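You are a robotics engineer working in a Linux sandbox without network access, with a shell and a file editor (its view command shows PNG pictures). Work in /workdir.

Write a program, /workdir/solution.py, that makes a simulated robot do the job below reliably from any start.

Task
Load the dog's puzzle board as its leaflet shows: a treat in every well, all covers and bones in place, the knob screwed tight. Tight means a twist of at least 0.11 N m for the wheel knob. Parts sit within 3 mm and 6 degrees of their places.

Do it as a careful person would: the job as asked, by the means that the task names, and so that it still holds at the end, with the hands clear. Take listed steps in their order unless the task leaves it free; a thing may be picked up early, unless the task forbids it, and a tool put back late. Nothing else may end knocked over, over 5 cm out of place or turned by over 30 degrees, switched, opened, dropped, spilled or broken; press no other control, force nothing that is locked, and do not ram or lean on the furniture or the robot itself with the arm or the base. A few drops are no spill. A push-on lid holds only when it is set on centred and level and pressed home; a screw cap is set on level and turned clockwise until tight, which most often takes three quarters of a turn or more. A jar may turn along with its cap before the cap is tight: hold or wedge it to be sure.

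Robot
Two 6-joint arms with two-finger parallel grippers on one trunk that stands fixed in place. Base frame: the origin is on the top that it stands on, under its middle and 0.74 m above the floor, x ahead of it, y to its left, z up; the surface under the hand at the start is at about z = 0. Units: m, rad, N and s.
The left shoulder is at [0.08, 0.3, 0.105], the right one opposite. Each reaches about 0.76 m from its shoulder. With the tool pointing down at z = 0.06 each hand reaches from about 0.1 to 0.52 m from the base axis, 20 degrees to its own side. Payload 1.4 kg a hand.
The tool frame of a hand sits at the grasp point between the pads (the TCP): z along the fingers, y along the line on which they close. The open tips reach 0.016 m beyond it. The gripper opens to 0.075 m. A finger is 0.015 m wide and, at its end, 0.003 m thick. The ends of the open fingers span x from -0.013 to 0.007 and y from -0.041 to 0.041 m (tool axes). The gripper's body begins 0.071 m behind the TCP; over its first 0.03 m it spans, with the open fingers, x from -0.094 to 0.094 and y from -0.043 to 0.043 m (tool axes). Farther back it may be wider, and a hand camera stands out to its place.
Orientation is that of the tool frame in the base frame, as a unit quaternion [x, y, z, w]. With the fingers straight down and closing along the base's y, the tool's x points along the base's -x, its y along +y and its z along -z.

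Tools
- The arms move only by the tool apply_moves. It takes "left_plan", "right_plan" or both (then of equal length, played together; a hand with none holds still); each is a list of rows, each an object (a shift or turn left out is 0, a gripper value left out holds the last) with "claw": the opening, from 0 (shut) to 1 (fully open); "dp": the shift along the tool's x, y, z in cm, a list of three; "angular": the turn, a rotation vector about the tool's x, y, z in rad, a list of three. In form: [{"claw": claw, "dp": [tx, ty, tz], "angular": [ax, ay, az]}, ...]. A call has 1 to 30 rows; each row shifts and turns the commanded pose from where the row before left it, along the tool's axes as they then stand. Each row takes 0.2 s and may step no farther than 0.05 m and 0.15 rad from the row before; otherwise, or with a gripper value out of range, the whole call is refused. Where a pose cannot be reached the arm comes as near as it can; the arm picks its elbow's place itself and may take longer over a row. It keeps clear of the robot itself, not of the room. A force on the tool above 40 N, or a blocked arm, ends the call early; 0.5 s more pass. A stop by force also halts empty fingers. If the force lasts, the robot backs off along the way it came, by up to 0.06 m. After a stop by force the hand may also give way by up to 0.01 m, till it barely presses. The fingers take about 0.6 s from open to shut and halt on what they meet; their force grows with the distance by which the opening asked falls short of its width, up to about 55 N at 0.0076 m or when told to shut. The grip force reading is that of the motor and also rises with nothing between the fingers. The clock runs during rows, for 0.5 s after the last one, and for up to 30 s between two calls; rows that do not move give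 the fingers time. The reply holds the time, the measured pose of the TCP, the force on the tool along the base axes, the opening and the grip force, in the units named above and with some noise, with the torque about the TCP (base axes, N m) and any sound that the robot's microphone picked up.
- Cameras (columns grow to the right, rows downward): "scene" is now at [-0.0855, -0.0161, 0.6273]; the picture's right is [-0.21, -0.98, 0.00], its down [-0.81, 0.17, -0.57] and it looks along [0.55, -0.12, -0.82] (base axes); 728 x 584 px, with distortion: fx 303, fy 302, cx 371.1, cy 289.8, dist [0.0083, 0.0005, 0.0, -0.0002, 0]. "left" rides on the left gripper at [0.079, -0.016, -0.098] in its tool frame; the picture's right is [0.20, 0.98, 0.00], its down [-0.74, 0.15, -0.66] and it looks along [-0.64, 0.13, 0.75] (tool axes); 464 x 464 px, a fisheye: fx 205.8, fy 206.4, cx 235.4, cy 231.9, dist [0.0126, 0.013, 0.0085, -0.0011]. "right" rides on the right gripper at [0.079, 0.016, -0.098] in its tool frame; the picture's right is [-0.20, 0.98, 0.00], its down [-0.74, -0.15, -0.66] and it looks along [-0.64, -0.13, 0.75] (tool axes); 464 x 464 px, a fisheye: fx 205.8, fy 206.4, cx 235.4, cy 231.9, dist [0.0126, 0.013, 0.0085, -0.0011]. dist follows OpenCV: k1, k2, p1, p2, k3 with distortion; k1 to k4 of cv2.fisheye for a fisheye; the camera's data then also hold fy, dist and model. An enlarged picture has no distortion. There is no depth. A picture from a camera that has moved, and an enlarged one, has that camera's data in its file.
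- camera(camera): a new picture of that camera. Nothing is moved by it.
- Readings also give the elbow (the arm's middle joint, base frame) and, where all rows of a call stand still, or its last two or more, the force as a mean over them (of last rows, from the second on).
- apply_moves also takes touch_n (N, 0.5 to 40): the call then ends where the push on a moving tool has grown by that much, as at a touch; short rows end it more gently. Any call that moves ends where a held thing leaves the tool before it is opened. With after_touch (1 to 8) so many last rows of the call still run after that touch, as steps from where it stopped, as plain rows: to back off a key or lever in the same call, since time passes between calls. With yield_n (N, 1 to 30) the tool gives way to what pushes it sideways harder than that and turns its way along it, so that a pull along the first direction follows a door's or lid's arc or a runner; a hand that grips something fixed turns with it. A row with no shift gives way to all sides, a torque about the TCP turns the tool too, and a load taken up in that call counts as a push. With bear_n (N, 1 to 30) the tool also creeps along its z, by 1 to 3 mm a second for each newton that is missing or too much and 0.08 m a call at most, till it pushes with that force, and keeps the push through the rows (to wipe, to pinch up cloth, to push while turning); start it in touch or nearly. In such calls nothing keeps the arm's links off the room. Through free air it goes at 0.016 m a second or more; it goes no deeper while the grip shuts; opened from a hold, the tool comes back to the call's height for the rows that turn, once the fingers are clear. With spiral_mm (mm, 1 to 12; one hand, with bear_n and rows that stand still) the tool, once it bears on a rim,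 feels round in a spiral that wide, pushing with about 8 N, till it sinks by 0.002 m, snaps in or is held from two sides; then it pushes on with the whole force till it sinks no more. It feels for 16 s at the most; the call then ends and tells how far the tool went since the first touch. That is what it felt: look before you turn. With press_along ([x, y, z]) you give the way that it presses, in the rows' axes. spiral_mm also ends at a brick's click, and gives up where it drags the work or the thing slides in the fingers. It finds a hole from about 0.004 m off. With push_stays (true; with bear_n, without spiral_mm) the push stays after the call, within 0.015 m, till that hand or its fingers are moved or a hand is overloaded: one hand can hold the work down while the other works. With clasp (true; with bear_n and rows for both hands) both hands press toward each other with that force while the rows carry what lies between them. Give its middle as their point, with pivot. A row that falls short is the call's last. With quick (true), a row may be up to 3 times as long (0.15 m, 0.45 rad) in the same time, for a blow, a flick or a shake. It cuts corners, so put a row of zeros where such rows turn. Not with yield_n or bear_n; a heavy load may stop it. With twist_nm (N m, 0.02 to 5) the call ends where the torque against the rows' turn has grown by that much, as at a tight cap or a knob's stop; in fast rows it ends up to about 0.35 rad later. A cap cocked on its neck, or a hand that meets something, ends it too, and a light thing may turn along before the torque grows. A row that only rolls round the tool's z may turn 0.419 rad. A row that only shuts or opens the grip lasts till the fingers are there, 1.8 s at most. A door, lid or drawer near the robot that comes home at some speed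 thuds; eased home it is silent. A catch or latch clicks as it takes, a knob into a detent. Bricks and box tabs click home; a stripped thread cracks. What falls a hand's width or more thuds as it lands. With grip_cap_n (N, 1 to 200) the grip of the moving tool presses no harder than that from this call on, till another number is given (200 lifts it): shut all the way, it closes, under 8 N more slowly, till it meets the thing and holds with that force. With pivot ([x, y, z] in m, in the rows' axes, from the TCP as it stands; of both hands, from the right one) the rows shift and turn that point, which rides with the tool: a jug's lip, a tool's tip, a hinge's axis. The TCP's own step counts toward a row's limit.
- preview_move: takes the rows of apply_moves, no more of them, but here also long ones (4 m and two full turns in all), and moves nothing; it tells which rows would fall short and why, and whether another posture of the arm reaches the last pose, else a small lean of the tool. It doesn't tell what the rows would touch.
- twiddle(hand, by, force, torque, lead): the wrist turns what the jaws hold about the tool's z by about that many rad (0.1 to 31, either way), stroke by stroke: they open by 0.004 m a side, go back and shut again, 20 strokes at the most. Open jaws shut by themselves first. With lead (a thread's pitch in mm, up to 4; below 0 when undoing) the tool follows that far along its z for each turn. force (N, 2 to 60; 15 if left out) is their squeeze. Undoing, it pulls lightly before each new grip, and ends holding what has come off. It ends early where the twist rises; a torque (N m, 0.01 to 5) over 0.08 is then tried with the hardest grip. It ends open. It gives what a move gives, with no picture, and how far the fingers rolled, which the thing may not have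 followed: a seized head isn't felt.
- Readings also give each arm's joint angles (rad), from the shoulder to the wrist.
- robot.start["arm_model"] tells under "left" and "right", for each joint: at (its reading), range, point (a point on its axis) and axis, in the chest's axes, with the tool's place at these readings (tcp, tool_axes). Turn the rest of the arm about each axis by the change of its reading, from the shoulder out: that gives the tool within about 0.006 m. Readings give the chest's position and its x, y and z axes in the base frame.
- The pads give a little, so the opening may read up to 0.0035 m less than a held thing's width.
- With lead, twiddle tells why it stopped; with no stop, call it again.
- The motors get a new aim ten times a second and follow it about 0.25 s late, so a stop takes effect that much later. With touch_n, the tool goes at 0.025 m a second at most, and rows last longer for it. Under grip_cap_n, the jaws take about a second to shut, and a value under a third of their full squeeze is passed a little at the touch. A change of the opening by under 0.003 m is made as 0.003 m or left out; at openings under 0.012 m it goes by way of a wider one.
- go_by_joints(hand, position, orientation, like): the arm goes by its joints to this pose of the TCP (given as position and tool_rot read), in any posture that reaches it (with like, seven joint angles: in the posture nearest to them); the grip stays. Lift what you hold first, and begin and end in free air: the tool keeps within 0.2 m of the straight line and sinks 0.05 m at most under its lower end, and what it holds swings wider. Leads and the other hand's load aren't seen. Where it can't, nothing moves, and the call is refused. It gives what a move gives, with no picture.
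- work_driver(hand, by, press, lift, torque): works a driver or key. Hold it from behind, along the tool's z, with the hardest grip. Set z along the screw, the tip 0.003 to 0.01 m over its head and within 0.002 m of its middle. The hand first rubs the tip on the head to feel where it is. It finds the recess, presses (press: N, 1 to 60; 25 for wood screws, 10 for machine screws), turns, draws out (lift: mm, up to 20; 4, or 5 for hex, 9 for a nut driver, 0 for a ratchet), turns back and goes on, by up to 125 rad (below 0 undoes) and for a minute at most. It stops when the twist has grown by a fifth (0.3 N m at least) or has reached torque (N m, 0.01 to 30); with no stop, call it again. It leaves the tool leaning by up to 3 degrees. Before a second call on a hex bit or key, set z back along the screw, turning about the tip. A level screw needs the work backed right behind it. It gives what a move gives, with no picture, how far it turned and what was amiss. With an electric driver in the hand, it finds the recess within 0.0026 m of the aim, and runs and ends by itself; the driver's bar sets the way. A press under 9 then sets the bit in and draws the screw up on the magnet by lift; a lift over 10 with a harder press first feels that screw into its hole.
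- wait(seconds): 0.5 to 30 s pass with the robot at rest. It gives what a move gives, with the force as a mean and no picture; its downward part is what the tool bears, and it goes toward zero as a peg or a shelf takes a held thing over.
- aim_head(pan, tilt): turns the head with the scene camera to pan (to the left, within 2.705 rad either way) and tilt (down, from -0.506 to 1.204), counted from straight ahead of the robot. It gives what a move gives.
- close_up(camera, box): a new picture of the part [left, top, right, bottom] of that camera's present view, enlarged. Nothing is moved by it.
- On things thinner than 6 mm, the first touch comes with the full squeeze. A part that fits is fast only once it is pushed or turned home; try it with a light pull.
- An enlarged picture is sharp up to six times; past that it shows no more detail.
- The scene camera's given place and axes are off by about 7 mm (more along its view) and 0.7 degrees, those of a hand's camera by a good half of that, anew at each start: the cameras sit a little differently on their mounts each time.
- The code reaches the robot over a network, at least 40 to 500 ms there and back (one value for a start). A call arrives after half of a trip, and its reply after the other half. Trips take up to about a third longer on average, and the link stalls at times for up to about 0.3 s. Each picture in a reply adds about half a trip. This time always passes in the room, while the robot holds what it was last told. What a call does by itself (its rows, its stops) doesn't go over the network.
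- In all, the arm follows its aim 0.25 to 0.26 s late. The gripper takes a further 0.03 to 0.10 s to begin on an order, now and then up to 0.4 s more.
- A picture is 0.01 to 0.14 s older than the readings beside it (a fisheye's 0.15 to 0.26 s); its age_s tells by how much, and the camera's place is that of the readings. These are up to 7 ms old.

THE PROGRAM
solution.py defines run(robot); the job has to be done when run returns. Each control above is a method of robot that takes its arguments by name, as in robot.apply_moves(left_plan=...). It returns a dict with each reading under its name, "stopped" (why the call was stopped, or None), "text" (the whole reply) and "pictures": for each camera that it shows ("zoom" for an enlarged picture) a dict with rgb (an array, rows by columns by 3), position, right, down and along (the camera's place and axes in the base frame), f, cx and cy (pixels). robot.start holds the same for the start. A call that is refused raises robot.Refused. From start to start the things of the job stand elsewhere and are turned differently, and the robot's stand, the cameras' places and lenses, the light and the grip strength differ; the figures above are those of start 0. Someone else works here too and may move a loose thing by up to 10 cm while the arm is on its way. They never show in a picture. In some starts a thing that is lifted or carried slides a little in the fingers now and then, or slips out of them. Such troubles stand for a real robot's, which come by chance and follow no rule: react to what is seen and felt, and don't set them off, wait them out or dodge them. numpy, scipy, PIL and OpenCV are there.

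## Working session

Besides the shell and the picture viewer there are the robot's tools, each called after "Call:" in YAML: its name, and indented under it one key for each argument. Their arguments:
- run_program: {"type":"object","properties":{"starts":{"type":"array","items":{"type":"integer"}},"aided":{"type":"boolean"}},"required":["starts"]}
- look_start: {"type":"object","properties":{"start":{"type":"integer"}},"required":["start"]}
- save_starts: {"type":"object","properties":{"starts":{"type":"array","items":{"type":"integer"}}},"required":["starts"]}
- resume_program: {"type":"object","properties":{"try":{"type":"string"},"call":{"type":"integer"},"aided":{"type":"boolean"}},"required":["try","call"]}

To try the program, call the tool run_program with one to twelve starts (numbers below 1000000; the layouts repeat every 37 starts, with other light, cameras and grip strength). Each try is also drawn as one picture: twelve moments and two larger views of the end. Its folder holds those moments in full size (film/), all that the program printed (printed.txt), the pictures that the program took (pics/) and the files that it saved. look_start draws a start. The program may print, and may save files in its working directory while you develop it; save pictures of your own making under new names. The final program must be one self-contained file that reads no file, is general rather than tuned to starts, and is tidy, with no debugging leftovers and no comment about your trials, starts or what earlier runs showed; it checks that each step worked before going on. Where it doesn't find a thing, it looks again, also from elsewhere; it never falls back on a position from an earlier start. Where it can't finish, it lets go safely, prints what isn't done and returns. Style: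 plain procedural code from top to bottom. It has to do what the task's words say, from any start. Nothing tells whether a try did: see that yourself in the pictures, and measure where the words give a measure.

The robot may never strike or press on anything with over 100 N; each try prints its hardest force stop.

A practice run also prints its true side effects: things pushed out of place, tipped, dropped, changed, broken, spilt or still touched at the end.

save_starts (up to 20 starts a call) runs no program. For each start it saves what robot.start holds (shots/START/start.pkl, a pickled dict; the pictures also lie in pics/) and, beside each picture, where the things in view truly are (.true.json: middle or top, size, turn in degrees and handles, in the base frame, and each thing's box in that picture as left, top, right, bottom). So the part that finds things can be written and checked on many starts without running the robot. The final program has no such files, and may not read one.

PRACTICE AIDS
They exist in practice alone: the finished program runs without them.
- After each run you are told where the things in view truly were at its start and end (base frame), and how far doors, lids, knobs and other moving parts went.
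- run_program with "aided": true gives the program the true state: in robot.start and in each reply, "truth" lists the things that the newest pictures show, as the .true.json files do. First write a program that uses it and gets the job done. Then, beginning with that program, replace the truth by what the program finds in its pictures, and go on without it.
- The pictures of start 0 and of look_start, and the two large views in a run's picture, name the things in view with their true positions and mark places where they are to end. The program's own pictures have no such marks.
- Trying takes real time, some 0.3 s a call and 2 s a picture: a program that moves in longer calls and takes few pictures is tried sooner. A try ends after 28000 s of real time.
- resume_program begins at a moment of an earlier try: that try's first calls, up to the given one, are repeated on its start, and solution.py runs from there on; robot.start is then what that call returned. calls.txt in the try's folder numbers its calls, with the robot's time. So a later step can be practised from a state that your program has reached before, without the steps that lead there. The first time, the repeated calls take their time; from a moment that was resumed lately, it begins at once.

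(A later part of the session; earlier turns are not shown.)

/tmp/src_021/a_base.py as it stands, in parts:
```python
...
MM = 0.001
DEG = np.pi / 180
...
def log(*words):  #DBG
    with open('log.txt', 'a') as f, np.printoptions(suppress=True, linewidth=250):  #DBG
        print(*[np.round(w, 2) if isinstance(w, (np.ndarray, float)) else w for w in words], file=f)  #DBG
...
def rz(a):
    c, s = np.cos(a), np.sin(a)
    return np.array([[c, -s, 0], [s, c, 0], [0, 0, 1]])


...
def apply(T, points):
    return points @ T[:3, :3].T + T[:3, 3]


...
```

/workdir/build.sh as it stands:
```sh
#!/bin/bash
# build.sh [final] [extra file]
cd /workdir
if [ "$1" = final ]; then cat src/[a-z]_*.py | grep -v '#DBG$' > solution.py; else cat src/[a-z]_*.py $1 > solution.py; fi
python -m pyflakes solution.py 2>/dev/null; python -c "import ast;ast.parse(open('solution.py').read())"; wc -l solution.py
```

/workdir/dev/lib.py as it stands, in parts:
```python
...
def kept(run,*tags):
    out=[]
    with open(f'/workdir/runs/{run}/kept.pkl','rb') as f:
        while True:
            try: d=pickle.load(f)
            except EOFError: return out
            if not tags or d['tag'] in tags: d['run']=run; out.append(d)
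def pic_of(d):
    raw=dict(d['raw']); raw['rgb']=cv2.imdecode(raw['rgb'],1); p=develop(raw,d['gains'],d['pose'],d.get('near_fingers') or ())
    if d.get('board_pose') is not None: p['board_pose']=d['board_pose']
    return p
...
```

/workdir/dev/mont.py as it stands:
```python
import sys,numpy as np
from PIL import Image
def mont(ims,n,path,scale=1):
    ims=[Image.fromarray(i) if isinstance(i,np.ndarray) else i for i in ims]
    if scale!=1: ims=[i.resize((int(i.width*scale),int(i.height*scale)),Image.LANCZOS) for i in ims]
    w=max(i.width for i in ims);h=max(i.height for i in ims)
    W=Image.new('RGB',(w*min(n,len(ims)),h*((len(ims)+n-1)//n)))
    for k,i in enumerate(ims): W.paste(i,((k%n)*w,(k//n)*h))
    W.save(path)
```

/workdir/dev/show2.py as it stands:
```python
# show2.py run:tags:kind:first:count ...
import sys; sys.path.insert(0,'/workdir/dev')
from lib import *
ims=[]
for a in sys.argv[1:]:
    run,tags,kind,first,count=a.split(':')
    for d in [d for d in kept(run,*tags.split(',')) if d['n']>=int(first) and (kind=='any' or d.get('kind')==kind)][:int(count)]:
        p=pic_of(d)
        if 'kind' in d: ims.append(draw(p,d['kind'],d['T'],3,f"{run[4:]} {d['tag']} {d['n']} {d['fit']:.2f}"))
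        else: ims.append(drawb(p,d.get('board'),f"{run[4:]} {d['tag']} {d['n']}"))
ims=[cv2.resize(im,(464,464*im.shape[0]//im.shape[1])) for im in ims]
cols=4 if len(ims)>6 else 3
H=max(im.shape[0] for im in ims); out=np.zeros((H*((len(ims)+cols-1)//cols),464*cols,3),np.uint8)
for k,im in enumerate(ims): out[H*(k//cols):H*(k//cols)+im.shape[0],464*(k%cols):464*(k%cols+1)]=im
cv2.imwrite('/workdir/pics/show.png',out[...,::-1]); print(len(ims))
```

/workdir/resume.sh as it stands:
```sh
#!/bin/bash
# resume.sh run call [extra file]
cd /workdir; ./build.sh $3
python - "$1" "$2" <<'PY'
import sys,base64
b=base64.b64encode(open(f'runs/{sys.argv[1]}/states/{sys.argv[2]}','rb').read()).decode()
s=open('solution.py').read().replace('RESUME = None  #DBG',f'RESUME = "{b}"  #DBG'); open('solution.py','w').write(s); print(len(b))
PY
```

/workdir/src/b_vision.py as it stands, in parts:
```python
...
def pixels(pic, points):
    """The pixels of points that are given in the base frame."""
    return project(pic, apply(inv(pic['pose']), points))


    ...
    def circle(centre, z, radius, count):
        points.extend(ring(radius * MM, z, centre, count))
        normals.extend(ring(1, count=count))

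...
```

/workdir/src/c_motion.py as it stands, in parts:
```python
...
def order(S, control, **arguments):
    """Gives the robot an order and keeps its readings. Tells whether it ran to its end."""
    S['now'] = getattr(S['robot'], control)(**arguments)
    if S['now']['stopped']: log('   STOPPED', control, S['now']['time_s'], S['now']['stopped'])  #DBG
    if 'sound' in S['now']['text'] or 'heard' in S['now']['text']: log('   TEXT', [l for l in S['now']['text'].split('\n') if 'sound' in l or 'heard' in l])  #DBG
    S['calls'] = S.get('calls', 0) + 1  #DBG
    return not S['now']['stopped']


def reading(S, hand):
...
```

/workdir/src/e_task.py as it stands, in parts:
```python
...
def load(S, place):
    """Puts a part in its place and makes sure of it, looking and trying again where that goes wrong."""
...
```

```bash
cd /workdir && sed -n '/^slider 1/,/^bone 1/p' runs/023_start19/log.txt | grep -v "spot .* scene\|\[ " | cut -c1-150 | head -120
```

```text
slider 1 time 873.6 call 493
    travel left risk 0.0 height 0.06 in 0.0
    travel right risk 9.27 height 0.06 in 0.0
    near look 1.0 [-0.26 -0.56 -0.46] vs [-14.4, -2.9, 1.0, -0.8]
    gripped 15.8 17.0
    travel right risk 0.0 height 0.1 in 0.0
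      board 361 457 [-0.98  1.4   0.54  0.1  -0.17 -0.11]
      board 308 410 [-0.09  0.16  0.52 -0.01 -0.24  0.15]
      pressed [0.42 0.7  6.77] [0.2, 1.8, 6.5]
      board 289 399 [-0.06  0.13  0.66  0.09 -0.15 -0.17]
      held search
      pressed [-2.54 -0.68  0.78] [-1.3, -0.7, 0.2]
      pressed [-1.81 -1.17  0.89] [-2.0, -0.5, 0.1]
      pressed [-2.42 -1.09  0.66] [-3.6, -2.4, -0.4]
      pressed [-2.67 -0.69  0.4 ] [0.0, -0.2, 0.3]
      pressed [-1.89 -0.51  0.36] [-1.2, -0.9, 0.1]
      pressed [-3.31 -1.33  0.25] [0.0, 0.8, 0.6]
      pressed [-4.69 -1.96  0.35] [-3.1, -0.4, 0.6]
     slid 54.22 of 53.45
     check right slider 1 1.0 [0. 0. 0. 0. 0. 0.] vs [-13.7, -1.6, 0.1, -0.7]
slider 2 time 936.0 call 533
    travel right risk 0.0 height 0.06 in 0.0
      miss [-1.65 -0.58  3.22] [-0.19 -0.74  0.11  0.28 -0.06 -0.27]
    near look 0.98 [-0.23  0.87 -0.16] vs [-17.2, 0.0, 1.7, -0.5]
    gripped 16.1 17.0
    travel right risk 0.0 height 0.09 in 0.0
      board 307 390 [1.21 0.39 0.73 0.04 0.   0.22]
      held 0.85 [0.04 0.26 0.17 0.09 0.13 0.17]
     miss [-0.54  0.41 16.43 -0.39  0.07 -0.55]
      board 289 385 [-0.48  0.11  0.86  0.07 -0.14 -0.09]
      pressed [-0.    0.31  6.22] [-0.1, 0.7, 4.4]
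      held search
      held 0.65 [-0.3   0.09  0.04  0.07  0.14 -0.13]
      pressed [-2.41 -0.37  0.92] [-1.1, 0.3, -0.5]
      pressed [-1.91 -0.79  0.82] [-1.1, 0.2, 0.3]
      pressed [-2.18 -0.54  0.65] [-1.5, -0.8, -0.4]
      pressed [-1.91 -0.71  0.67] [-1.6, 0.4, 0.0]
      pressed [-1.07 -0.66  0.81] [-1.6, -0.6, 0.2]
      pressed [-2.22 -0.89  0.35] [-1.3, 0.5, 0.2]
      pressed [-4.37 -1.23  0.76] [-2.9, -0.7, 0.6]
     slid 54.78 of 53.6
     covers 0.93 [0.   0.49 0.17 0.18 0.01 0.26]
     check right slider 2 1.0 [0. 0. 0. 0. 0. 0.] vs [-15.3, -1.7, 0.3, -1.0]
bone 1 time 989.9 call 574
```

```bash
cd /workdir && sed -n '/^slider 2/,/^bone 1/p' runs/023_start15/log.txt | grep -v "spot .* scene\|\[ \|settle" | cut -c1-150 | head -120
```

```text
slider 2 time 932.8 call 541
    travel right risk 12.03 height 0.06 in 0.5
      miss [-0.09 -0.16  1.9 ] [-0.12  0.04 -0.49  0.48 -0.17  0.29]
    near look 0.99 [-0.53  0.21  0.8 ] vs [-3.4, -10.2, 2.0, -1.9]
    gripped 15.7 16.9
    travel right risk 0.0 height 0.09 in 0.0
      miss [-0.14 -1.41  0.09] [-0.01  0.09 -0.16  0.38  0.19  0.38]
      board 293 383 [-1.14 -0.03  0.44 -0.06 -0.03  0.18]
      held 1.0 [-0.48  0.22 -0.83  0.2   0.22  0.08]
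     miss [-1.54 -1.1  -0.99 -0.42  0.02  0.25]
      board 285 358 [-0.29  0.02  0.71  0.03 -0.04  0.11]
      board 279 371 [-0.66 -0.55  0.64  0.04 -0.02  0.  ]
      held 0.99 [-0.19 -0.53 -0.61  0.55 -1.6  -0.26]
     miss [-1.3   3.36  7.35  1.48  1.27 -0.29]
      board 290 374 [-0.05 -0.06  0.32 -0.02 -0.03 -0.01]
      held 0.98 [-0.21 -0.9  -1.17  0.85 -2.   -0.44]
     miss [-1.46  3.37  6.5   1.59  0.92  0.06]
      held 0.95 [-0.22 -0.9  -1.23  0.78 -2.34 -0.33]
     miss [-1.45  3.77  5.88  1.9   1.17  0.29]
   STUCK slider 2
      board 300 373 [-0.55 -0.43  0.64 -0.04 -0.01  0.1 ]
      held 0.98 [-0.32 -0.85 -1.11  0.93 -2.06 -0.28]
     miss [-2.56  2.68  1.79  0.12  2.66  0.74]
      held 0.98 [-0.06  0.11  0.26  0.72 -0.18  0.07]
      board 293 359 [-0.04  0.2   0.54 -0.01 -0.07 -0.03]
      held 1.0 [-0.02  0.18  0.23  0.74 -0.14  0.21]
     miss [-0.42  0.04  0.84  0.23  1.36 -0.33]
      held 0.96 [-0.   -0.   -0.02  0.17 -0.46  0.08]
     miss [-4.17  0.17  8.09  1.06  0.29  0.14]
      board 324 375 [-0.3  -0.51  0.7  -0.04 -0.03 -0.  ]
      held 0.97 [-0.    0.08 -0.16  0.14 -0.82  0.18]
     miss [-3.03  0.29  7.37  1.26  1.14  0.41]
      board 330 383 [-0.21 -0.31  0.56 -0.05  0.03  0.03]
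      held 1.0 [-0.11  0.05 -0.16  0.11 -1.41  0.43]
     miss [-3.17  2.54  7.3   1.87  1.21  0.4 ]
      held 1.0 [-0.12  0.05 -0.17  0.13 -1.49  0.51]
     miss [-3.58  3.33  7.59  1.85  1.01  0.28]
   STUCK slider 2
      held 0.99 [-0.11  0.09 -0.23  0.1  -1.36  0.56]
     miss [-3.14  2.51  2.37  0.52  1.4  -0.33]
      board 303 351 [-0.48 -0.64  0.88 -0.08 -0.15  0.03]
      held 1.0 [-0.02  0.06  0.12  0.29 -0.03  0.03]
     miss [-0.05  0.54 -0.39 -0.22  0.45 -0.32]
      pressed [0.81 0.19 6.78] [1.4, 2.3, 3.0]
      board 297 346 [-0.15  0.05  0.59  0.05 -0.01  0.08]
      held search
      pressed [-0.85  0.14  1.14] [-1.5, -1.8, -0.5]
      pressed [-1.34  0.05  0.79] [-2.3, -2.4, -1.4]
      pressed [-0.73  0.07  0.83] [-2.6, -2.0, 0.5]
      pressed [-1.13 -0.19  0.67] [-1.9, -2.0, -0.6]
      pressed [-1.3  -0.14  0.61] [-1.9, -2.7, 0.6]
      pressed [-3.75 -0.06  0.84] [-3.3, -1.4, 0.1]
     slid 54.12 of 52.36
bone 1 time 1062.2 call 634
```

```bash
cd /workdir && sed -n '/^slider 2/,/^bone 1/p' runs/023_start15/log.txt | grep -v "spot .* scene\|      board" | cut -c1-130 | head -75
```

```text
slider 2 time 932.8 call 541
  plan slider right 0.65 tilt 0.0 turn -110.0 from [ 428.61 -163.14    2.85] via False
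    travel right risk 12.03 height 0.06 in 0.5
      miss [-0.09 -0.16  1.9 ] [-0.12  0.04 -0.49  0.48 -0.17  0.29]
    spot slider right [ 430.61 -164.14] 0.0 fit 0.96 vs [-2.8, -10.4, 1.2, -1.6]
    near look 0.99 [-0.53  0.21  0.8 ] vs [-3.4, -10.2, 2.0, -1.9]
      settle [-0.25 -0.74  0.7 ] [-0.06 -0.08 -0.48]
    gripped 15.7 16.9
    travel right risk 0.0 height 0.09 in 0.0
      miss [-0.14 -1.41  0.09] [-0.01  0.09 -0.16  0.38  0.19  0.38]
      held 1.0 [-0.48  0.22 -0.83  0.2   0.22  0.08]
     miss [ 2.7  -0.57 15.54  0.32 -0.21 -0.65]
      settle [0.42 0.74 4.5 ] [ 0.58  0.35 -0.27]
      settle [-0.32  0.53 -1.62] [ 0.06 -0.02 -0.27]
      settle [-0.03  0.37 -0.92] [-0.11 -0.33  0.07]
      held 1.0 [ 0.1  -0.01 -0.08 -0.09 -0.02 -0.1 ]
     miss [-1.54 -1.1  -0.99 -0.42  0.02  0.25]
      settle [-0.79 -0.18 -2.24] [-0.2  -0.27  0.1 ]
      settle [-0.1   0.07  0.05] [-0.14  0.07 -0.01]
      held 1.0 [ 0.05 -0.   -0.07 -0.05  0.03  0.01]
     miss [ 0.33 -0.07  0.02 -0.04 -0.3  -0.1 ]
      pressed [ 0.89  0.22 12.86] [0.9, 2.1, 5.1]
      held 0.94 [ 0.5   0.54 -1.28  0.58 -0.08 -0.05]
     miss [ 0.85  0.77  7.6   0.67  0.57 -0.18]
      pressed [ 1.23  0.97 14.24] [-1.2, -0.2, 4.6]
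      held 0.99 [-0.19 -0.53 -0.61  0.55 -1.6  -0.26]
     miss [-1.3   3.36  7.35  1.48  1.27 -0.29]
      pressed [ 2.2   0.69 14.02] [-2.3, -2.3, 3.3]
      held 0.98 [-0.21 -0.9  -1.17  0.85 -2.   -0.44]
     miss [-1.46  3.37  6.5   1.59  0.92  0.06]
      pressed [ 2.92  1.48 14.1 ] [-2.6, -1.5, 4.6]
      held 0.95 [-0.22 -0.9  -1.23  0.78 -2.34 -0.33]
     miss [-1.45  3.77  5.88  1.9   1.17  0.29]
   STUCK slider 2
      held 0.98 [-0.32 -0.85 -1.11  0.93 -2.06 -0.28]
     miss [-2.56  2.68  1.79  0.12  2.66  0.74]
      settle [0.61 0.63 3.29] [ 0.61 -0.74  0.11]
      settle [0.48 0.69 0.39] [ 0.05 -0.05  0.09]
      settle [-0.32 -1.07 -3.11] [-0.26  0.13 -0.03]
      settle [-0.32 -0.99 -0.63] [-0.39  0.04 -0.03]
      held 0.98 [-0.06  0.11  0.26  0.72 -0.18  0.07]
     miss [ 1.    0.11 -1.24 -0.07  0.42 -0.18]
      settle [0.23 0.12 0.59] [ 0.61 -0.14  0.2 ]
      held 1.0 [-0.02  0.18  0.23  0.74 -0.14  0.21]
     miss [-0.42  0.04  0.84  0.23  1.36 -0.33]
      pressed [ 0.06  1.73 13.11] [0.7, 0.3, 4.9]
      held 0.96 [-0.   -0.   -0.02  0.17 -0.46  0.08]
     miss [-4.17  0.17  8.09  1.06  0.29  0.14]
      pressed [ 0.12  3.31 14.17] [-1.9, -1.7, 3.2]
      held 0.97 [-0.    0.08 -0.16  0.14 -0.82  0.18]
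     miss [-3.03  0.29  7.37  1.26  1.14  0.41]
      pressed [ 1.84  2.45 15.33] [-1.4, -1.6, 3.9]
      held 1.0 [-0.11  0.05 -0.16  0.11 -1.41  0.43]
     miss [-3.17  2.54  7.3   1.87  1.21  0.4 ]
      pressed [ 2.82  2.05 15.28] [-1.7, -1.0, 4.7]
      held 1.0 [-0.12  0.05 -0.17  0.13 -1.49  0.51]
     miss [-3.58  3.33  7.59  1.85  1.01  0.28]
   STUCK slider 2
      held 0.99 [-0.11  0.09 -0.23  0.1  -1.36  0.56]
     miss [-3.14  2.51  2.37  0.52  1.4  -0.33]
      settle [0.09 0.42 0.01] [ 0.02 -0.42  0.26]
      held 1.0 [-0.02  0.06  0.12  0.29 -0.03  0.03]
     miss [-0.05  0.54 -0.39 -0.22  0.45 -0.32]
      pressed [0.81 0.19 6.78] [1.4, 2.3, 3.0]
      held search
      held 0.96 [ 0.28 -0.32 -1.13  0.03  0.81 -0.17]
     miss [ 0.23  0.94  1.28  0.07  0.12 -0.05]
      pressed [-0.85  0.14  1.14] [-1.5, -1.8, -0.5]
      pressed [-1.34  0.05  0.79] [-2.3, -2.4, -1.4]
      pressed [-0.73  0.07  0.83] [-2.6, -2.0, 0.5]
      pressed [-1.13 -0.19  0.67] [-1.9, -2.0, -0.6]
      pressed [-1.3  -0.14  0.61] [-1.9, -2.7, 0.6]
      pressed [-3.75 -0.06  0.84] [-3.3, -1.4, 0.1]
     slid 54.12 of 52.36
     covers 0.75 [ 0.   -0.07  0.   -0.    0.    0.55]
```

```bash
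cd /workdir && python - <<'EOF'
import sys; sys.path.insert(0,'dev'); from ed import *
sub(C,'''    S['calls'] = S.get('calls', 0) + 1  #DBG
''','''    S['calls'] = S.get('calls', 0) + 1  #DBG
    w = [(t['yaw'], t['centre']) for t in S['now'].get('truth', []) if t['name'] == 'puzzle wheel']  #DBG
    if w and w[0][1][2] > 0.04 and w[0][1][2] < 0.046 and S['tight'] and w != S.get('w'): log('   WHEEL', S['now']['time_s'], S['calls'] + S['pics'], w); S['w'] = w  #DBG
''')
EOF
./resume.sh 023_start19 493; sed -n '490,580p' runs/023_start19/calls.txt | cut -c1-110 | head -30
```

```text
2197 solution.py
79672
490 871.3 s apply_moves
491 873.6 s apply_moves
492 873.8 s close_up
493 874.0 s camera
494 878.8 s apply_moves
495 885.0 s apply_moves
496 889.4 s apply_moves
497 889.6 s camera
498 889.8 s close_up
499 891.9 s apply_moves
500 892.0 s close_up
501 893.6 s apply_moves
502 895.8 s apply_moves
503 898.0 s apply_moves
504 901.3 s apply_moves
505 901.5 s camera
506 901.9 s close_up
507 903.5 s apply_moves
508 903.7 s camera
509 904.0 s close_up
510 906.6 s apply_moves
511 907.9 s apply_moves
512 908.1 s camera
513 908.3 s close_up
514 909.9 s apply_moves
515 911.9 s apply_moves
516 913.5 s apply_moves
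517 914.9 s apply_moves
518 916.5 s apply_moves
519 917.8 s apply_moves
```

Call:
resume_program:
  try: "023_start19"
  call: 493
  aided: true

```text
start 19: the program ran to its end; ended at 1069 s after 149 calls; force stops 0; side effects: none; picture: runs/024_start19/film.png
truly, at the start (base frame, m): puzzle board middle [0.215, -0.071, 0.033], turned -82.0 degrees; dog treat middle [0.413, 0.185, 0.01], turned -86.0 degrees; dog treat middle [0.459, 0.215, 0.01], turned -63.0 degrees; dog treat middle [0.455, 0.27, 0.01], turned -40.0 degrees; dog treat middle [0.406, 0.294, 0.01], turned -17.0 degrees; dog treat middle [0.36, 0.264, 0.01], turned 6.0 degrees; dog treat middle [0.364, 0.209, 0.01], turned 29.0 degrees; dog treat middle [0.41, 0.24, 0.01], turned 52.0 degrees; puzzle wheel middle [0.483, -0.429, 0.011], turned -60.0 degrees; hiding cup middle [0.199, 0.195, 0.021], turned -14.0 degrees; hiding cup middle [0.594, 0.305, 0.021], turned 40.0 degrees; puzzle slider middle [0.411, -0.117, 0.014], turned 149.0 degrees; locking bone middle [0.382, -0.238, 0.011], turned 154.0 degrees; puzzle slider middle [0.345, -0.368, 0.014], turned 64.0 degrees; locking bone middle [0.235, -0.387, 0.011], turned 34.0 degrees; wheel knob middle [0.503, -0.226, 0.011], turned -170.0 degrees
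truly, at the end (base frame, m): puzzle board middle [0.215, -0.071, 0.033], turned -82.0 degrees; dog treat middle [0.25, -0.134, 0.018], turned -146.0 degrees; dog treat middle [0.258, -0.191, 0.018], turned -115.0 degrees; puzzle wheel middle [0.202, 0.021, 0.044], turned -81.0 degrees; hiding cup middle [0.257, -0.074, 0.047], turned 13.0 degrees; hiding cup middle [0.175, -0.084, 0.047], turned -2.0 degrees; puzzle slider middle [0.251, -0.134, 0.04], turned 98.0 degrees; locking bone middle [0.198, -0.142, 0.037], turned -82.0 degrees; puzzle slider middle [0.258, -0.191, 0.04], turned 98.0 degrees; locking bone middle [0.208, -0.198, 0.037], turned -82.0 degrees; wheel knob middle [0.202, 0.02, 0.066], turned -171.0 degrees
```

```bash
cd /workdir && grep -n "WHEEL\| time " runs/024_start19/log.txt | cut -c1-140; sed -n '/^slider 1/,/^bone 2/p' runs/023_start19/log.txt | grep  "plan\|travel\|time" | cut -c1-130; python - <<'EOF'
import sys; sys.path.insert(0,'/workdir/dev')
from lib import *
print([(d['n'],d['tag'],round(d['time'])) for d in kept('023_start19','handboard','check') if 900<d['time']<1012])
EOF
```

```text
1:slider 1 time 873.6 call 493
4:   WHEEL 878.6 493 [(-81.0, [0.202, 0.021, 0.044])]
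46:slider 2 time 941.6 call 541
81:bone 1 time 994.3 call 582
104:bone 2 time 1022.6 call 604
131:audit time 1057.2 call 630
slider 1 time 873.6 call 493
  plan slider right 0.0 tilt 0.0 turn -90.0 from [ 396.42 -119.39    1.99] via False
    travel left risk 0.0 height 0.06 in 0.0
    travel right risk 9.27 height 0.06 in 0.0
    travel right risk 0.0 height 0.1 in 0.0
slider 2 time 936.0 call 533
  plan slider right 0.0 tilt 0.0 turn -90.0 from [ 327.38 -368.31    2.69] via False
    travel right risk 0.0 height 0.06 in 0.0
    travel right risk 0.0 height 0.09 in 0.0
bone 1 time 989.9 call 574
  plan bone right 0.22 tilt 0.0 turn 180.0 from [ 368.12 -240.15    0.26] via False
    travel right risk 0.0 height 0.06 in 0.0
    travel right risk 0.0 height 0.1 in 0.0
bone 2 time 1027.7 call 605
[(215, 'handboard', 901), (217, 'handboard', 904), (219, 'handboard', 908), (222, 'handboard', 936), (221, 'check', 936), (226, 'handboard', 951), (228, 'handboard', 957), (230, 'handboard', 962), (233, 'handboard', 990), (232, 'check', 990), (237, 'handboard', 1009)]
```

```bash
cd /workdir/dev && python show2.py 023_start19:handboard:any:219:7 && sed -n '/^slider 1/,/^bone 1/p' ../runs/023_start19/log.txt | grep "      board\|check\|covers" | cut -c1-130
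```

```text
7
      board 361 457 [-0.98  1.4   0.54  0.1  -0.17 -0.11]
      board 308 410 [-0.09  0.16  0.52 -0.01 -0.24  0.15]
      board 289 399 [-0.06  0.13  0.66  0.09 -0.15 -0.17]
      board 501 534 [ 0.27  0.25  0.12 -0.02  0.01  0.02]
     covers 0.62 [ 0.01  0.87  0.2   0.21 -0.01  2.05]
     check right slider 1 1.0 [0. 0. 0. 0. 0. 0.] vs [-13.7, -1.6, 0.1, -0.7]
      board 307 390 [1.21 0.39 0.73 0.04 0.   0.22]
      board 289 385 [-0.48  0.11  0.86  0.07 -0.14 -0.09]
      board 259 350 [ 0.17 -0.01  1.23  0.08 -0.06  0.05]
      board 411 440 [ 0.65  0.55  0.26 -0.12  0.05 -0.48]
     covers 0.93 [0.   0.49 0.17 0.18 0.01 0.26]
     check right slider 2 1.0 [0. 0. 0. 0. 0. 0.] vs [-15.3, -1.7, 0.3, -1.0]
```

View /workdir/pics/show.png

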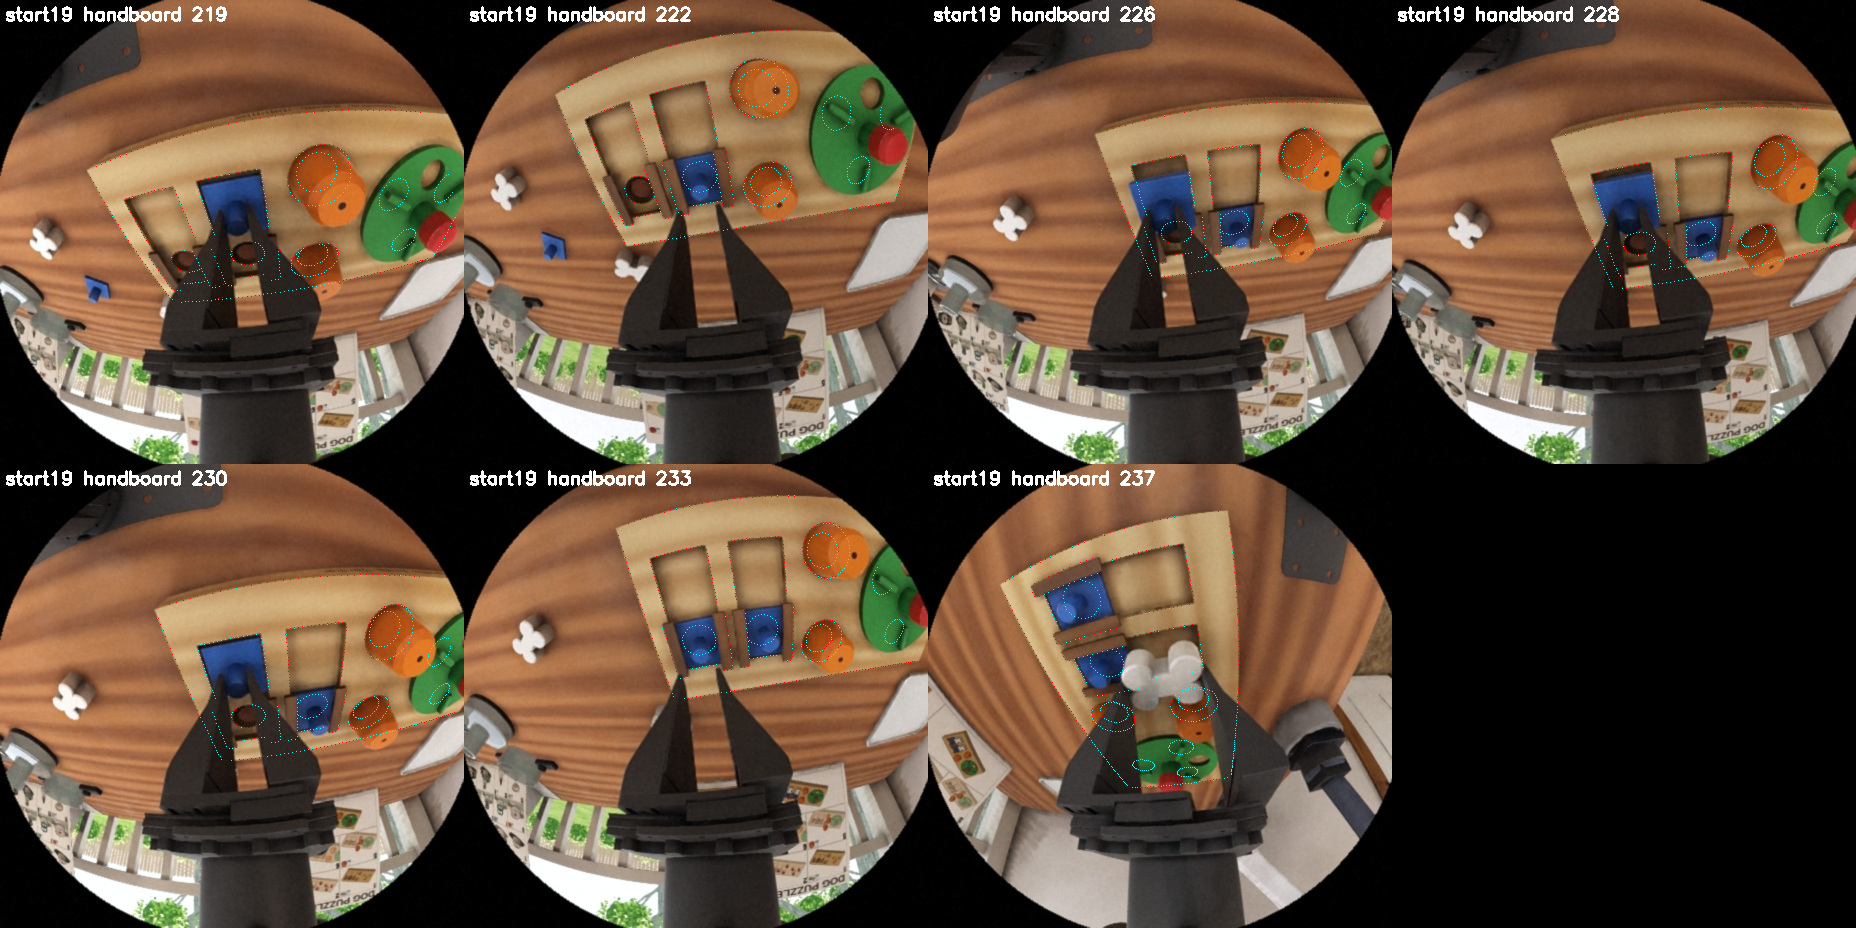

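```bash
cd /workdir && cat > /tmp/t.py <<'EOF'
import sys; sys.path.insert(0,'/workdir/dev')
from lib import *
ims=[]
for r in ('023_start19','023_start17','023_start0'):
    d=[d for d in kept(r,'spot') if d['kind']=='wheel' and d.get('hand')][0]
    p=pic_of(d)
    im=np.clip(p['rgb']*1.5,0,255).astype(np.uint8); im=cv2.resize(im,None,fx=1.4,fy=1.4)
    for a in (90,210,330):
        for z,c in ((5.7,(255,255,0)),(12,(255,0,0))):
            pts=np.array([[rr,y,z] for rr in (20,30,40,50,60) for y in (-3,3)])*MM@rz(a*DEG).T
            for u in pixels(p,apply(d['T'],pts))*1.4: cv2.circle(im,tuple(int(round(x)) for x in u),1,c,-1)
    ims.append(im)
cv2.imwrite('/workdir/pics/show.png',np.hstack(ims)[...,::-1])
EOF
python /tmp/t.py
```

```text
(no output)
```

View /workdir/pics/show.png

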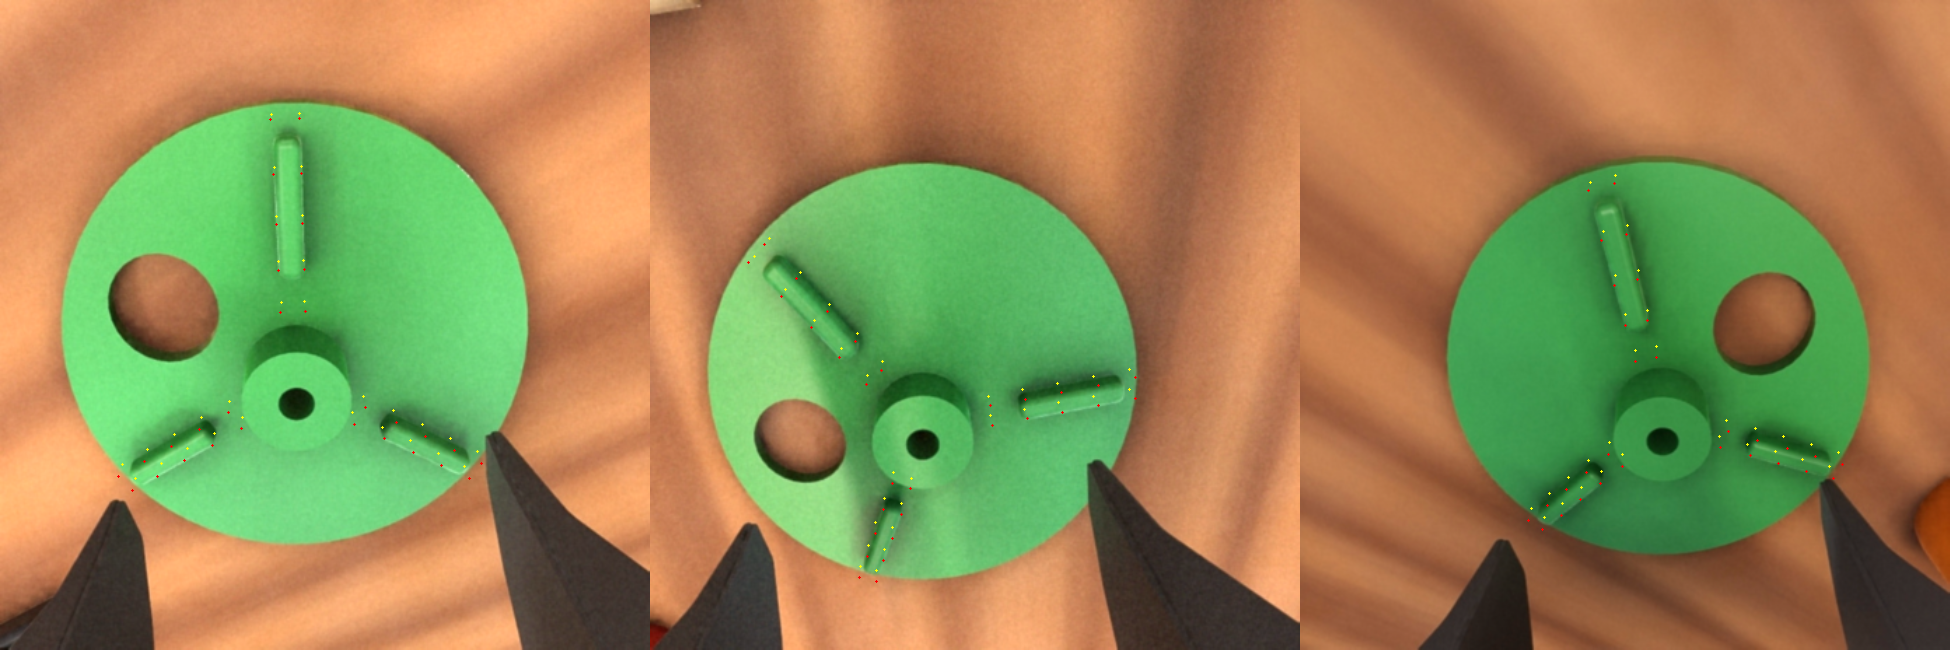

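```bash
cd /workdir && for d in runs/023_start*; do echo "== $d"; awk '/^audit/{n++} n>=2' $d/log.txt | grep "check.*\(bone\|knob\)\|covers" | sed 's/ vs.*//; s/  */ /g' | tr '\n' ';' | cut -c1-520; echo; done
```

```text
== runs/023_start0
 check scene knob 1.0 [ 0.01 0.21 -0.02 0.03 0.04 0. ]; covers 0.93 [-0.23 -0.08 -0.15 -0.04 -0.02 -0. ]; covers 0.79 [ 0.94 0.98 -0.1 -0.02 0.01 -0. ]; covers 0.0 [ 0.02 2.13 0.01 0. 0. -0.06]; covers 0.0 [ 0.01 2.13 0.01 0. -0. 0.35]; check scene bone 1 0.83 [ 0.17 1.31 0.03 -0. -0.04 0.01]; check scene bone 2 0.96 [-0.54 1.99 0.05 -0.01 -0.1 0.43];

== runs/023_start1
 check scene knob 1.0 [ 0.09 0.5 -0.09 0.04 0.02 0. ]; covers 0.88 [-0.35 -0.32 -0.17 -0.06 -0.08 -0. ]; covers 0.85 [-0.54 0.02 -0.14 -0.08 -0.06 0. ]; covers 0.28 [-0. 0.65 0. 0. -0. 0.63]; covers 0.28 [-0. 0.7 0. 0. 0. -0.45]; check scene bone 1 0.82 [-0.42 1.54 0.1 0.02 -0.16 -0.17]; check scene bone 2 0.87 [ 1.03 1.24 0.09 0.03 -0.02 0.04];

== runs/023_start10
 check scene knob 1.0 [-0.08 0.41 -0.08 -0. 0.01 0. ]; covers 0.97 [-0.5 1.31 -0.21 -0.12 -0.05 -0. ]; covers 0.82 [-0.09 0.66 -0.14 -0.05 0.05 0. ]; covers 0.38 [-0.57 0.68 0. 0.14 -0. 0.03]; covers 0.36 [-0.11 0.35 0. 0.14 -0. 0.95]; check scene bone 1 0.81 [ 0.31 -1.13 0.08 -0.01 -0.11 -0.06]; check scene bone 2 0.87 [ 1.34 2.02 0.14 -0.02 -0.03 -0.43]; check right bone 2 0.75 [ 1.09 1.75 0.63 -0.01 0.09 -0.41];

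== runs/023_start13
 check scene knob 1.0 [-0.35 -0.18 0.02 -0.1 -0.03 0. ]; covers 0.95 [-0.44 0.69 -0.15 0.11 -0.18 0. ]; covers 0.79 [ 0.04 -0.72 -0.11 0.1 -0.05 0. ]; covers 1.0 [-0. 0.6 -0. 0. -0. -0.02]; covers 1.0 [ 0. 0.6 -0. 0. -0. -0. ]; check scene bone 1 0.88 [ 0.65 -0.23 0.1 0.06 -0.1 -0.14]; check scene bone 2 0.93 [-0.95 -0.62 0.15 0.02 -0.17 0.24];

== runs/023_start14
 check scene knob 1.0 [-0.23 0.54 -0.06 -0.09 0.01 -0. ]; covers 0.78 [-0.74 0.07 -0.18 -0.07 -0.17 0. ]; covers 0.79 [-0.39 0.5 -0.18 -0.06 -0.09 -0. ]; covers 0.38 [ 0.79 1.03 0. 0.15 0. -0.26]; covers 0.39 [0.54 0.92 0. 0.16 0. 0.02]; check scene bone 1 0.82 [ 0.93 1.68 0. 0.11 -0.05 -0.12]; check scene bone 2 0.89 [0.38 0.43 0.09 0.05 0.05 0.23];

== runs/023_start15
 check scene knob 1.0 [-0.01 0.33 -0.06 -0.02 -0.02 -0. ]; covers 0.86 [ 0.13 1.12 -0.17 -0.07 -0.07 -0. ]; covers 0.79 [-0.08 0.65 -0.17 -0.1 -0.08 0. ]; covers 0.34 [ 1.8 0.85 0. 0.06 0. -0.41]; covers 0.38 [1.55 0.49 0. 0.08 0. 0.59]; check scene bone 1 0.96 [-0.03 1.12 0.08 0.07 0.11 0.11]; check scene bone 2 0.98 [ 0.05 0.66 0.11 -0.08 0.05 0.5 ];

== runs/023_start16
 check scene knob 1.0 [-0.03 0.19 -0.01 0.02 0.06 0. ]; covers 0.94 [ 0.01 1.23 -0.19 -0.05 0.15 0. ]; covers 0.87 [-0.3 0.71 -0.11 -0.1 -0.09 -0. ]; covers 0.5 [ 0. 0.65 -0.01 -0.07 0. -0.01]; covers 0.09 [-0.09 2.55 0.01 -0. 0. -2.06]; check scene bone 1 0.84 [ 1.52 -0.11 0.12 -0.05 0. -0.26]; check scene bone 2 0.88 [ 0.12 -0.41 0.18 -0.05 -0.01 -0.1 ];

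== runs/023_start17
 check scene knob 0.99 [-0.36 -0.39 -0.11 0.02 -0. 0. ]; covers 0.91 [ 0.66 0.26 -0.22 0.02 0.03 0. ]; covers 0.87 [ 0.63 -0.43 -0.15 0.07 0.01 -0. ]; covers 0.8 [ 0. 0.08 -0. 0. -0. -0.96]; covers 0.7 [-0. -0.83 0. -0. 0. 0.25]; check scene bone 1 0.79 [ 0.68 -0.18 0.05 0.03 0.06 -0.13]; check scene bone 2 0.83 [ 0.69 -0.45 -0.17 0.21 -0.06 0.52];

== runs/023_start18
 check scene knob 1.0 [ 0.02 0.1 -0.05 0.02 0.04 -0. ]; covers 0.93 [ 0.05 -0.06 -0.16 -0.02 -0.02 -0. ]; covers 0.92 [ 0.22 0.44 -0.08 -0.06 -0.01 -0. ]; covers 0.39 [ 0. 0.12 0. 0. 0. -1.28]; covers 0.39 [-0. 0.57 0. 0. 0. -0.05]; check scene bone 1 0.89 [-0.82 0.76 0.1 0.01 -0.07 0.03]; check scene bone 2 0.95 [-0.33 0.49 0.07 0.04 -0.06 -0.13];

== runs/023_start19
 check scene knob 1.0 [ 0.2 0.24 0.01 -0.03 -0.06 -0. ]; covers 0.91 [ 0.84 -0.23 -0.15 -0.01 -0.03 0. ]; covers 0.84 [ 0.13 0.09 -0.1 -0.11 0.06 -0. ]; covers 0.48 [ 0. 0.34 0. 0. 0. -0.05]; covers 0.09 [-0.09 2.37 0. -0. 0. -2.06]; check scene bone 1 0.8 [-0.32 1.07 0.07 0. -0.1 -0.09]; check scene bone 2 0.89 [ 0.28 1.79 0.05 -0. -0.06 -0.07];

== runs/023_start5
 check scene knob 1.0 [ 0.1 0.36 -0.08 0.03 0.02 -0. ]; covers 0.88 [-0.18 1.26 -0.17 -0.08 -0.09 -0. ]; covers 0.92 [ 0.14 -0.41 -0.16 -0.08 -0.03 0. ]; covers 0.0 [-0.04 2.38 0.01 0. 0. -0.47]; covers 0.0 [ 0. 2.35 0.01 0. -0. 0.11]; check scene bone 1 0.89 [-0.74 1.97 0.1 0.02 -0.22 -0.53]; check scene bone 2 0.92 [-0.77 2.16 0.06 -0.04 -0.14 -0.11]; check right bone 2 0.88 [-1.05 1.26 0.62 0.36 -0.25 -0.07];

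== runs/023_start9
 check scene knob 1.0 [ 0.17 0.28 -0.07 0.05 -0.03 -0. ]; covers 0.83 [ 1.32 0.58 -0.16 -0.08 0.12 -0. ]; covers 0.81 [ 0.53 1.04 -0.15 -0.15 -0.04 -0. ]; covers 0.0 [-0.07 2.31 0.01 0. 0. -0.04]; covers 0.09 [ 0.17 2.33 0.01 -0. -0. 3.84]; check scene bone 1 0.78 [ 0.25 0.7 0.04 -0.03 -0.11 -0.24]; check scene bone 2 0.96 [-1.03 -0.89 0.1 -0. -0.12 -0.11];
```

```bash
cd /workdir && ls start0/pics shots | head -40; ls shots/0 shots/0/pics; python -c "
import json;d=json.load(open('shots/0/pics/000_scene.true.json'));print(type(d));
for t in (d if isinstance(d,list) else d.get('things',[])):
    if 'treat' not in t['name']: print(t)" | cut -c1-420; ls dev/leaf.py pics | head -80 | tr '\n' ' '
```

```text
shots:
0
1
10
11
12
13
14
15
16
17
18
19
2
3
4
5
6
7
8
9

start0/pics:
000_left.json
000_left.png
000_right.json
000_right.png
000_scene.json
000_scene.png
shots/0:
pics
start.pkl

shots/0/pics:
000_left.json
000_left.png
000_left.true.json
000_right.json
000_right.png
000_right.true.json
000_scene.json
000_scene.png
000_scene.true.json
<class 'dict'>
{'name': 'puzzle board', 'centre': [0.36, -0.04, 0.033], 'size': [0.33, 0.17, 0.067], 'yaw': -90.0, 'tilt': 0, 'foot_top_z': [0.0, 0.067], 'box': [268, 243, 416, 328]}
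{'name': 'puzzle wheel', 'centre': [0.487, -0.388, 0.011], 'size': [0.124, 0.124, 0.022], 'yaw': -97.0, 'tilt': 0, 'foot_top_z': [0.0, 0.022], 'box': [432, 214, 476, 247]}
{'name': 'hiding cup', 'centre': [0.445, -0.269, 0.021], 'size': [0.044, 0.044, 0.041], 'yaw': 136.0, 'tilt': 0, 'foot_top_z': [0.0, 0.041], 'box': [411, 233, 427, 254]}
{'name': 'hiding cup', 'centre': [0.508, 0.014, 0.021], 'size': [0.044, 0.044, 0.041], 'yaw': -22.0, 'tilt': 0, 'foot_top_z': [0.0, 0.041], 'box': [304, 232, 321, 252]}
{'name': 'puzzle slider', 'centre': [0.34, -0.298, 0.014], 'size': [0.04, 0.046, 0.027], 'yaw': 112.0, 'tilt': 0, 'foot_top_z': [0.0, 0.027], 'box': [430, 266, 454, 285]}
{'name': 'locking bone', 'centre': [0.224, -0.284, 0.011], 'size': [0.039, 0.051, 0.022], 'yaw': -40.0, 'tilt': 0, 'foot_top_z': [0.0, 0.022], 'box': [441, 302, 467, 325]}
{'name': 'puzzle slider', 'centre': [0.516, -0.09, 0.014], 'size': [0.04, 0.046, 0.027], 'yaw': -35.0, 'tilt': 0, 'foot_top_z': [0.0, 0.027], 'box': [340, 230, 360, 246]}
{'name': 'locking bone', 'centre': [0.332, -0.423, 0.011], 'size': [0.039, 0.051, 0.022], 'yaw': 83.0, 'tilt': 0, 'foot_top_z': [0.0, 0.022], 'box': [479, 258, 499, 279]}
{'name': 'wheel knob', 'centre': [0.127, -0.138, 0.011], 'size': [0.032, 0.032, 0.021], 'yaw': -36.0, 'tilt': 0, 'foot_top_z': [0.0, 0.021], 'box': [396, 357, 412, 374]}
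dev/leaf.py  pics: a.png coll.png shape_bone.png shape_cup.png shape_knob.png shape_slider.png shape_treat.png shape_wheel.png show.png 
```

```bash
cd /workdir && python -c "
import json;d=json.load(open('shots/0/pics/000_scene.true.json'));print({k:v for k,v in d.items() if k!='things'})"; cat dev/leaf.py; python - <<'EOF'
import cv2
im=cv2.imread('/workdir/start0/pics/000_scene.png'); print(im.shape)
cv2.imwrite('/workdir/pics/show.png',cv2.resize(im[120:400,220:540],None,fx=4,fy=4,interpolation=cv2.INTER_CUBIC))
EOF
```

```text
{'time_s': 0.0}
import pickle,numpy as np
st=pickle.load(open('shots/0/start.pkl','rb')); p=st['pictures']['scene']
def ray(u,v): 
    d=np.array([(u-p['cx'])/p['f'],(v-p['cy'])/p['fy'],1]); return d@np.array([p['right'],p['down'],p['along']])
C=p['position']
# from zoom 001: box 215,90..415,240
import json
z=json.load(open('runs/002_start0/pics/001_zoom.json'))
def rz(u,v):
    d=np.array([(u-z['cx'])/z['f'],(v-z['cy'])/z['f'],1]); return d@np.array([z['right'],z['down'],z['along']])
B=[C+rz(*q)*(-C[2]/rz(*q)[2]) for q in [(155,551),(684,470)]]
print(B)
for q,b in zip([(28,97),(659,36)],B):
    d=rz(*q); t=(b[1]-C[1])/d[1]; print(C+t*d)
a,b=rz(28,97),rz(659,36)
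from scipy.optimize import least_squares
r=least_squares(lambda t:(a*t[0]-b*t[1])-(B[0]-B[1]),[1,1]); print(C+a*r.x[0],C+b*r.x[1],r.fun)
for h in ['left','right']:
    m=st['arm_model'][h]
    from scipy.spatial.transform import Rotation as R
    P=np.array(m['point']);A=np.array(m['axis']);tcp=np.array(m['tcp']);T=np.array(m['tool_axes']).T
    for i in range(7):
        if i==2: continue
        Q=R.from_rotvec(-A[i]*m['at'][i]).as_matrix(); o=P[i].copy()
        P[i+1:]=(P[i+1:]-o)@Q.T+o; A[i+1:]=A[i+1:]@Q.T; tcp=Q@(tcp-o)+o; T=Q@T
    print(h);print(P.round(4));print(A.round(4));print(tcp.round(4));print(T.round(4))
(584, 728, 3)
```

View /workdir/pics/show.png

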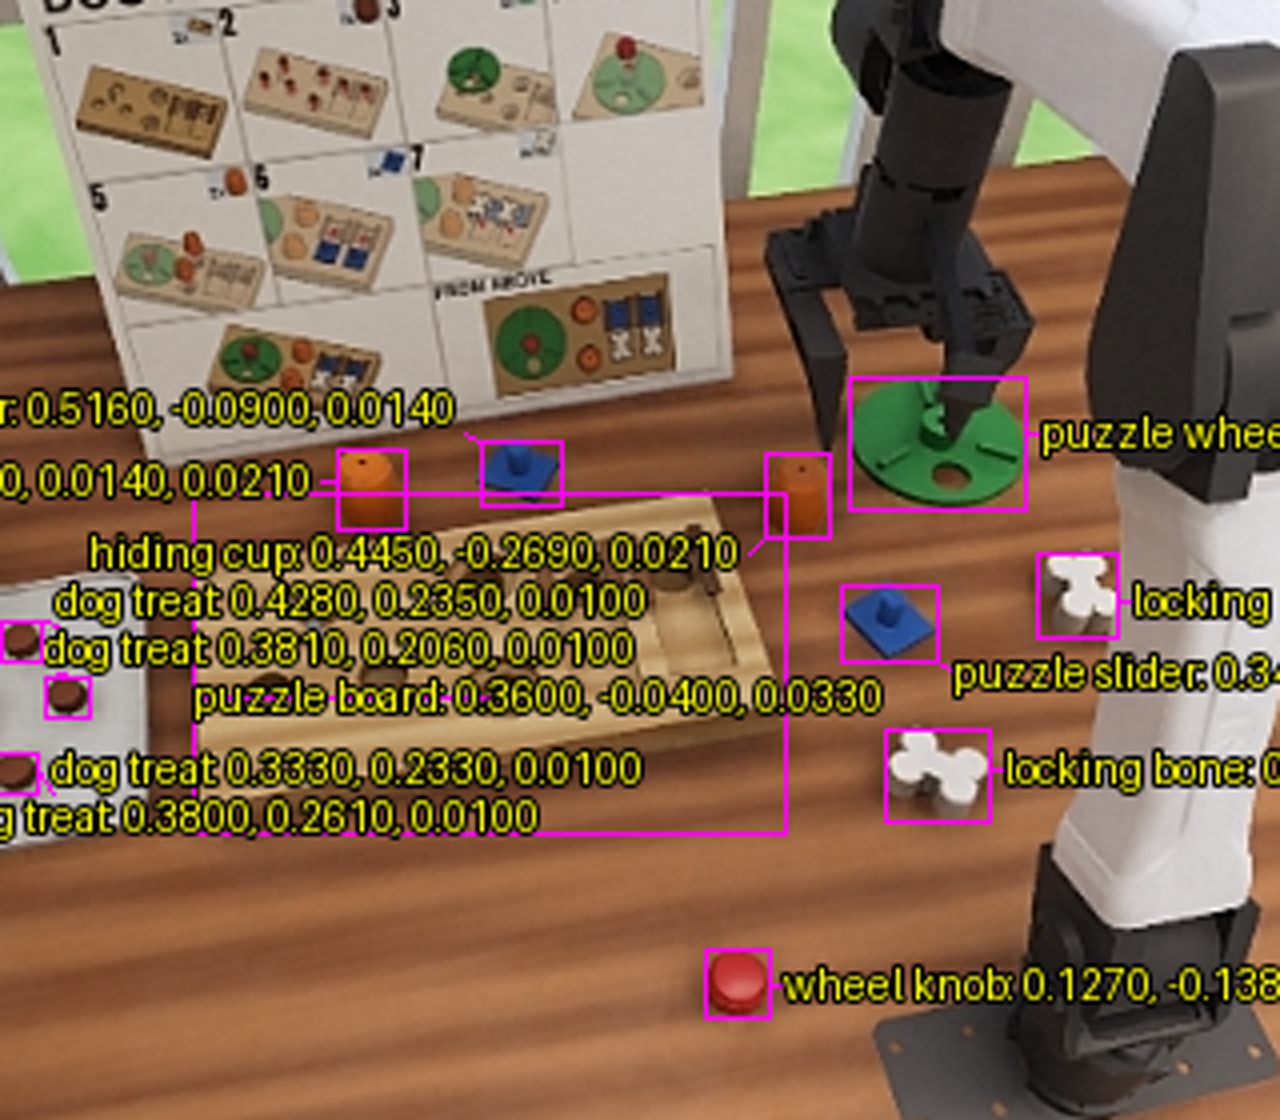

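```bash
cd /workdir && ls runs/002_start0/pics | head -30; python -c "
import json;print(json.load(open('runs/002_start0/pics/001_zoom.json')))"
```

```text
000_left.json
000_left.png
000_right.json
000_right.png
000_scene.json
000_scene.png
001_zoom.json
001_zoom.png
002_zoom.json
002_zoom.png
003_zoom.json
003_zoom.png
004_zoom.json
004_zoom.png
005_zoom.json
005_zoom.png
006_zoom.json
006_zoom.png
007_zoom.json
007_zoom.png
{'position': [-0.0855, -0.0161, 0.6273], 'right': [-0.2114, -0.9774, 0.0], 'down': [-0.8052, 0.1742, -0.5669], 'along': [0.5541, -0.1198, -0.8238], 'f': 1105.3, 'cx': 567.9, 'cy': 745.6, 'age_s': 0.046}
```

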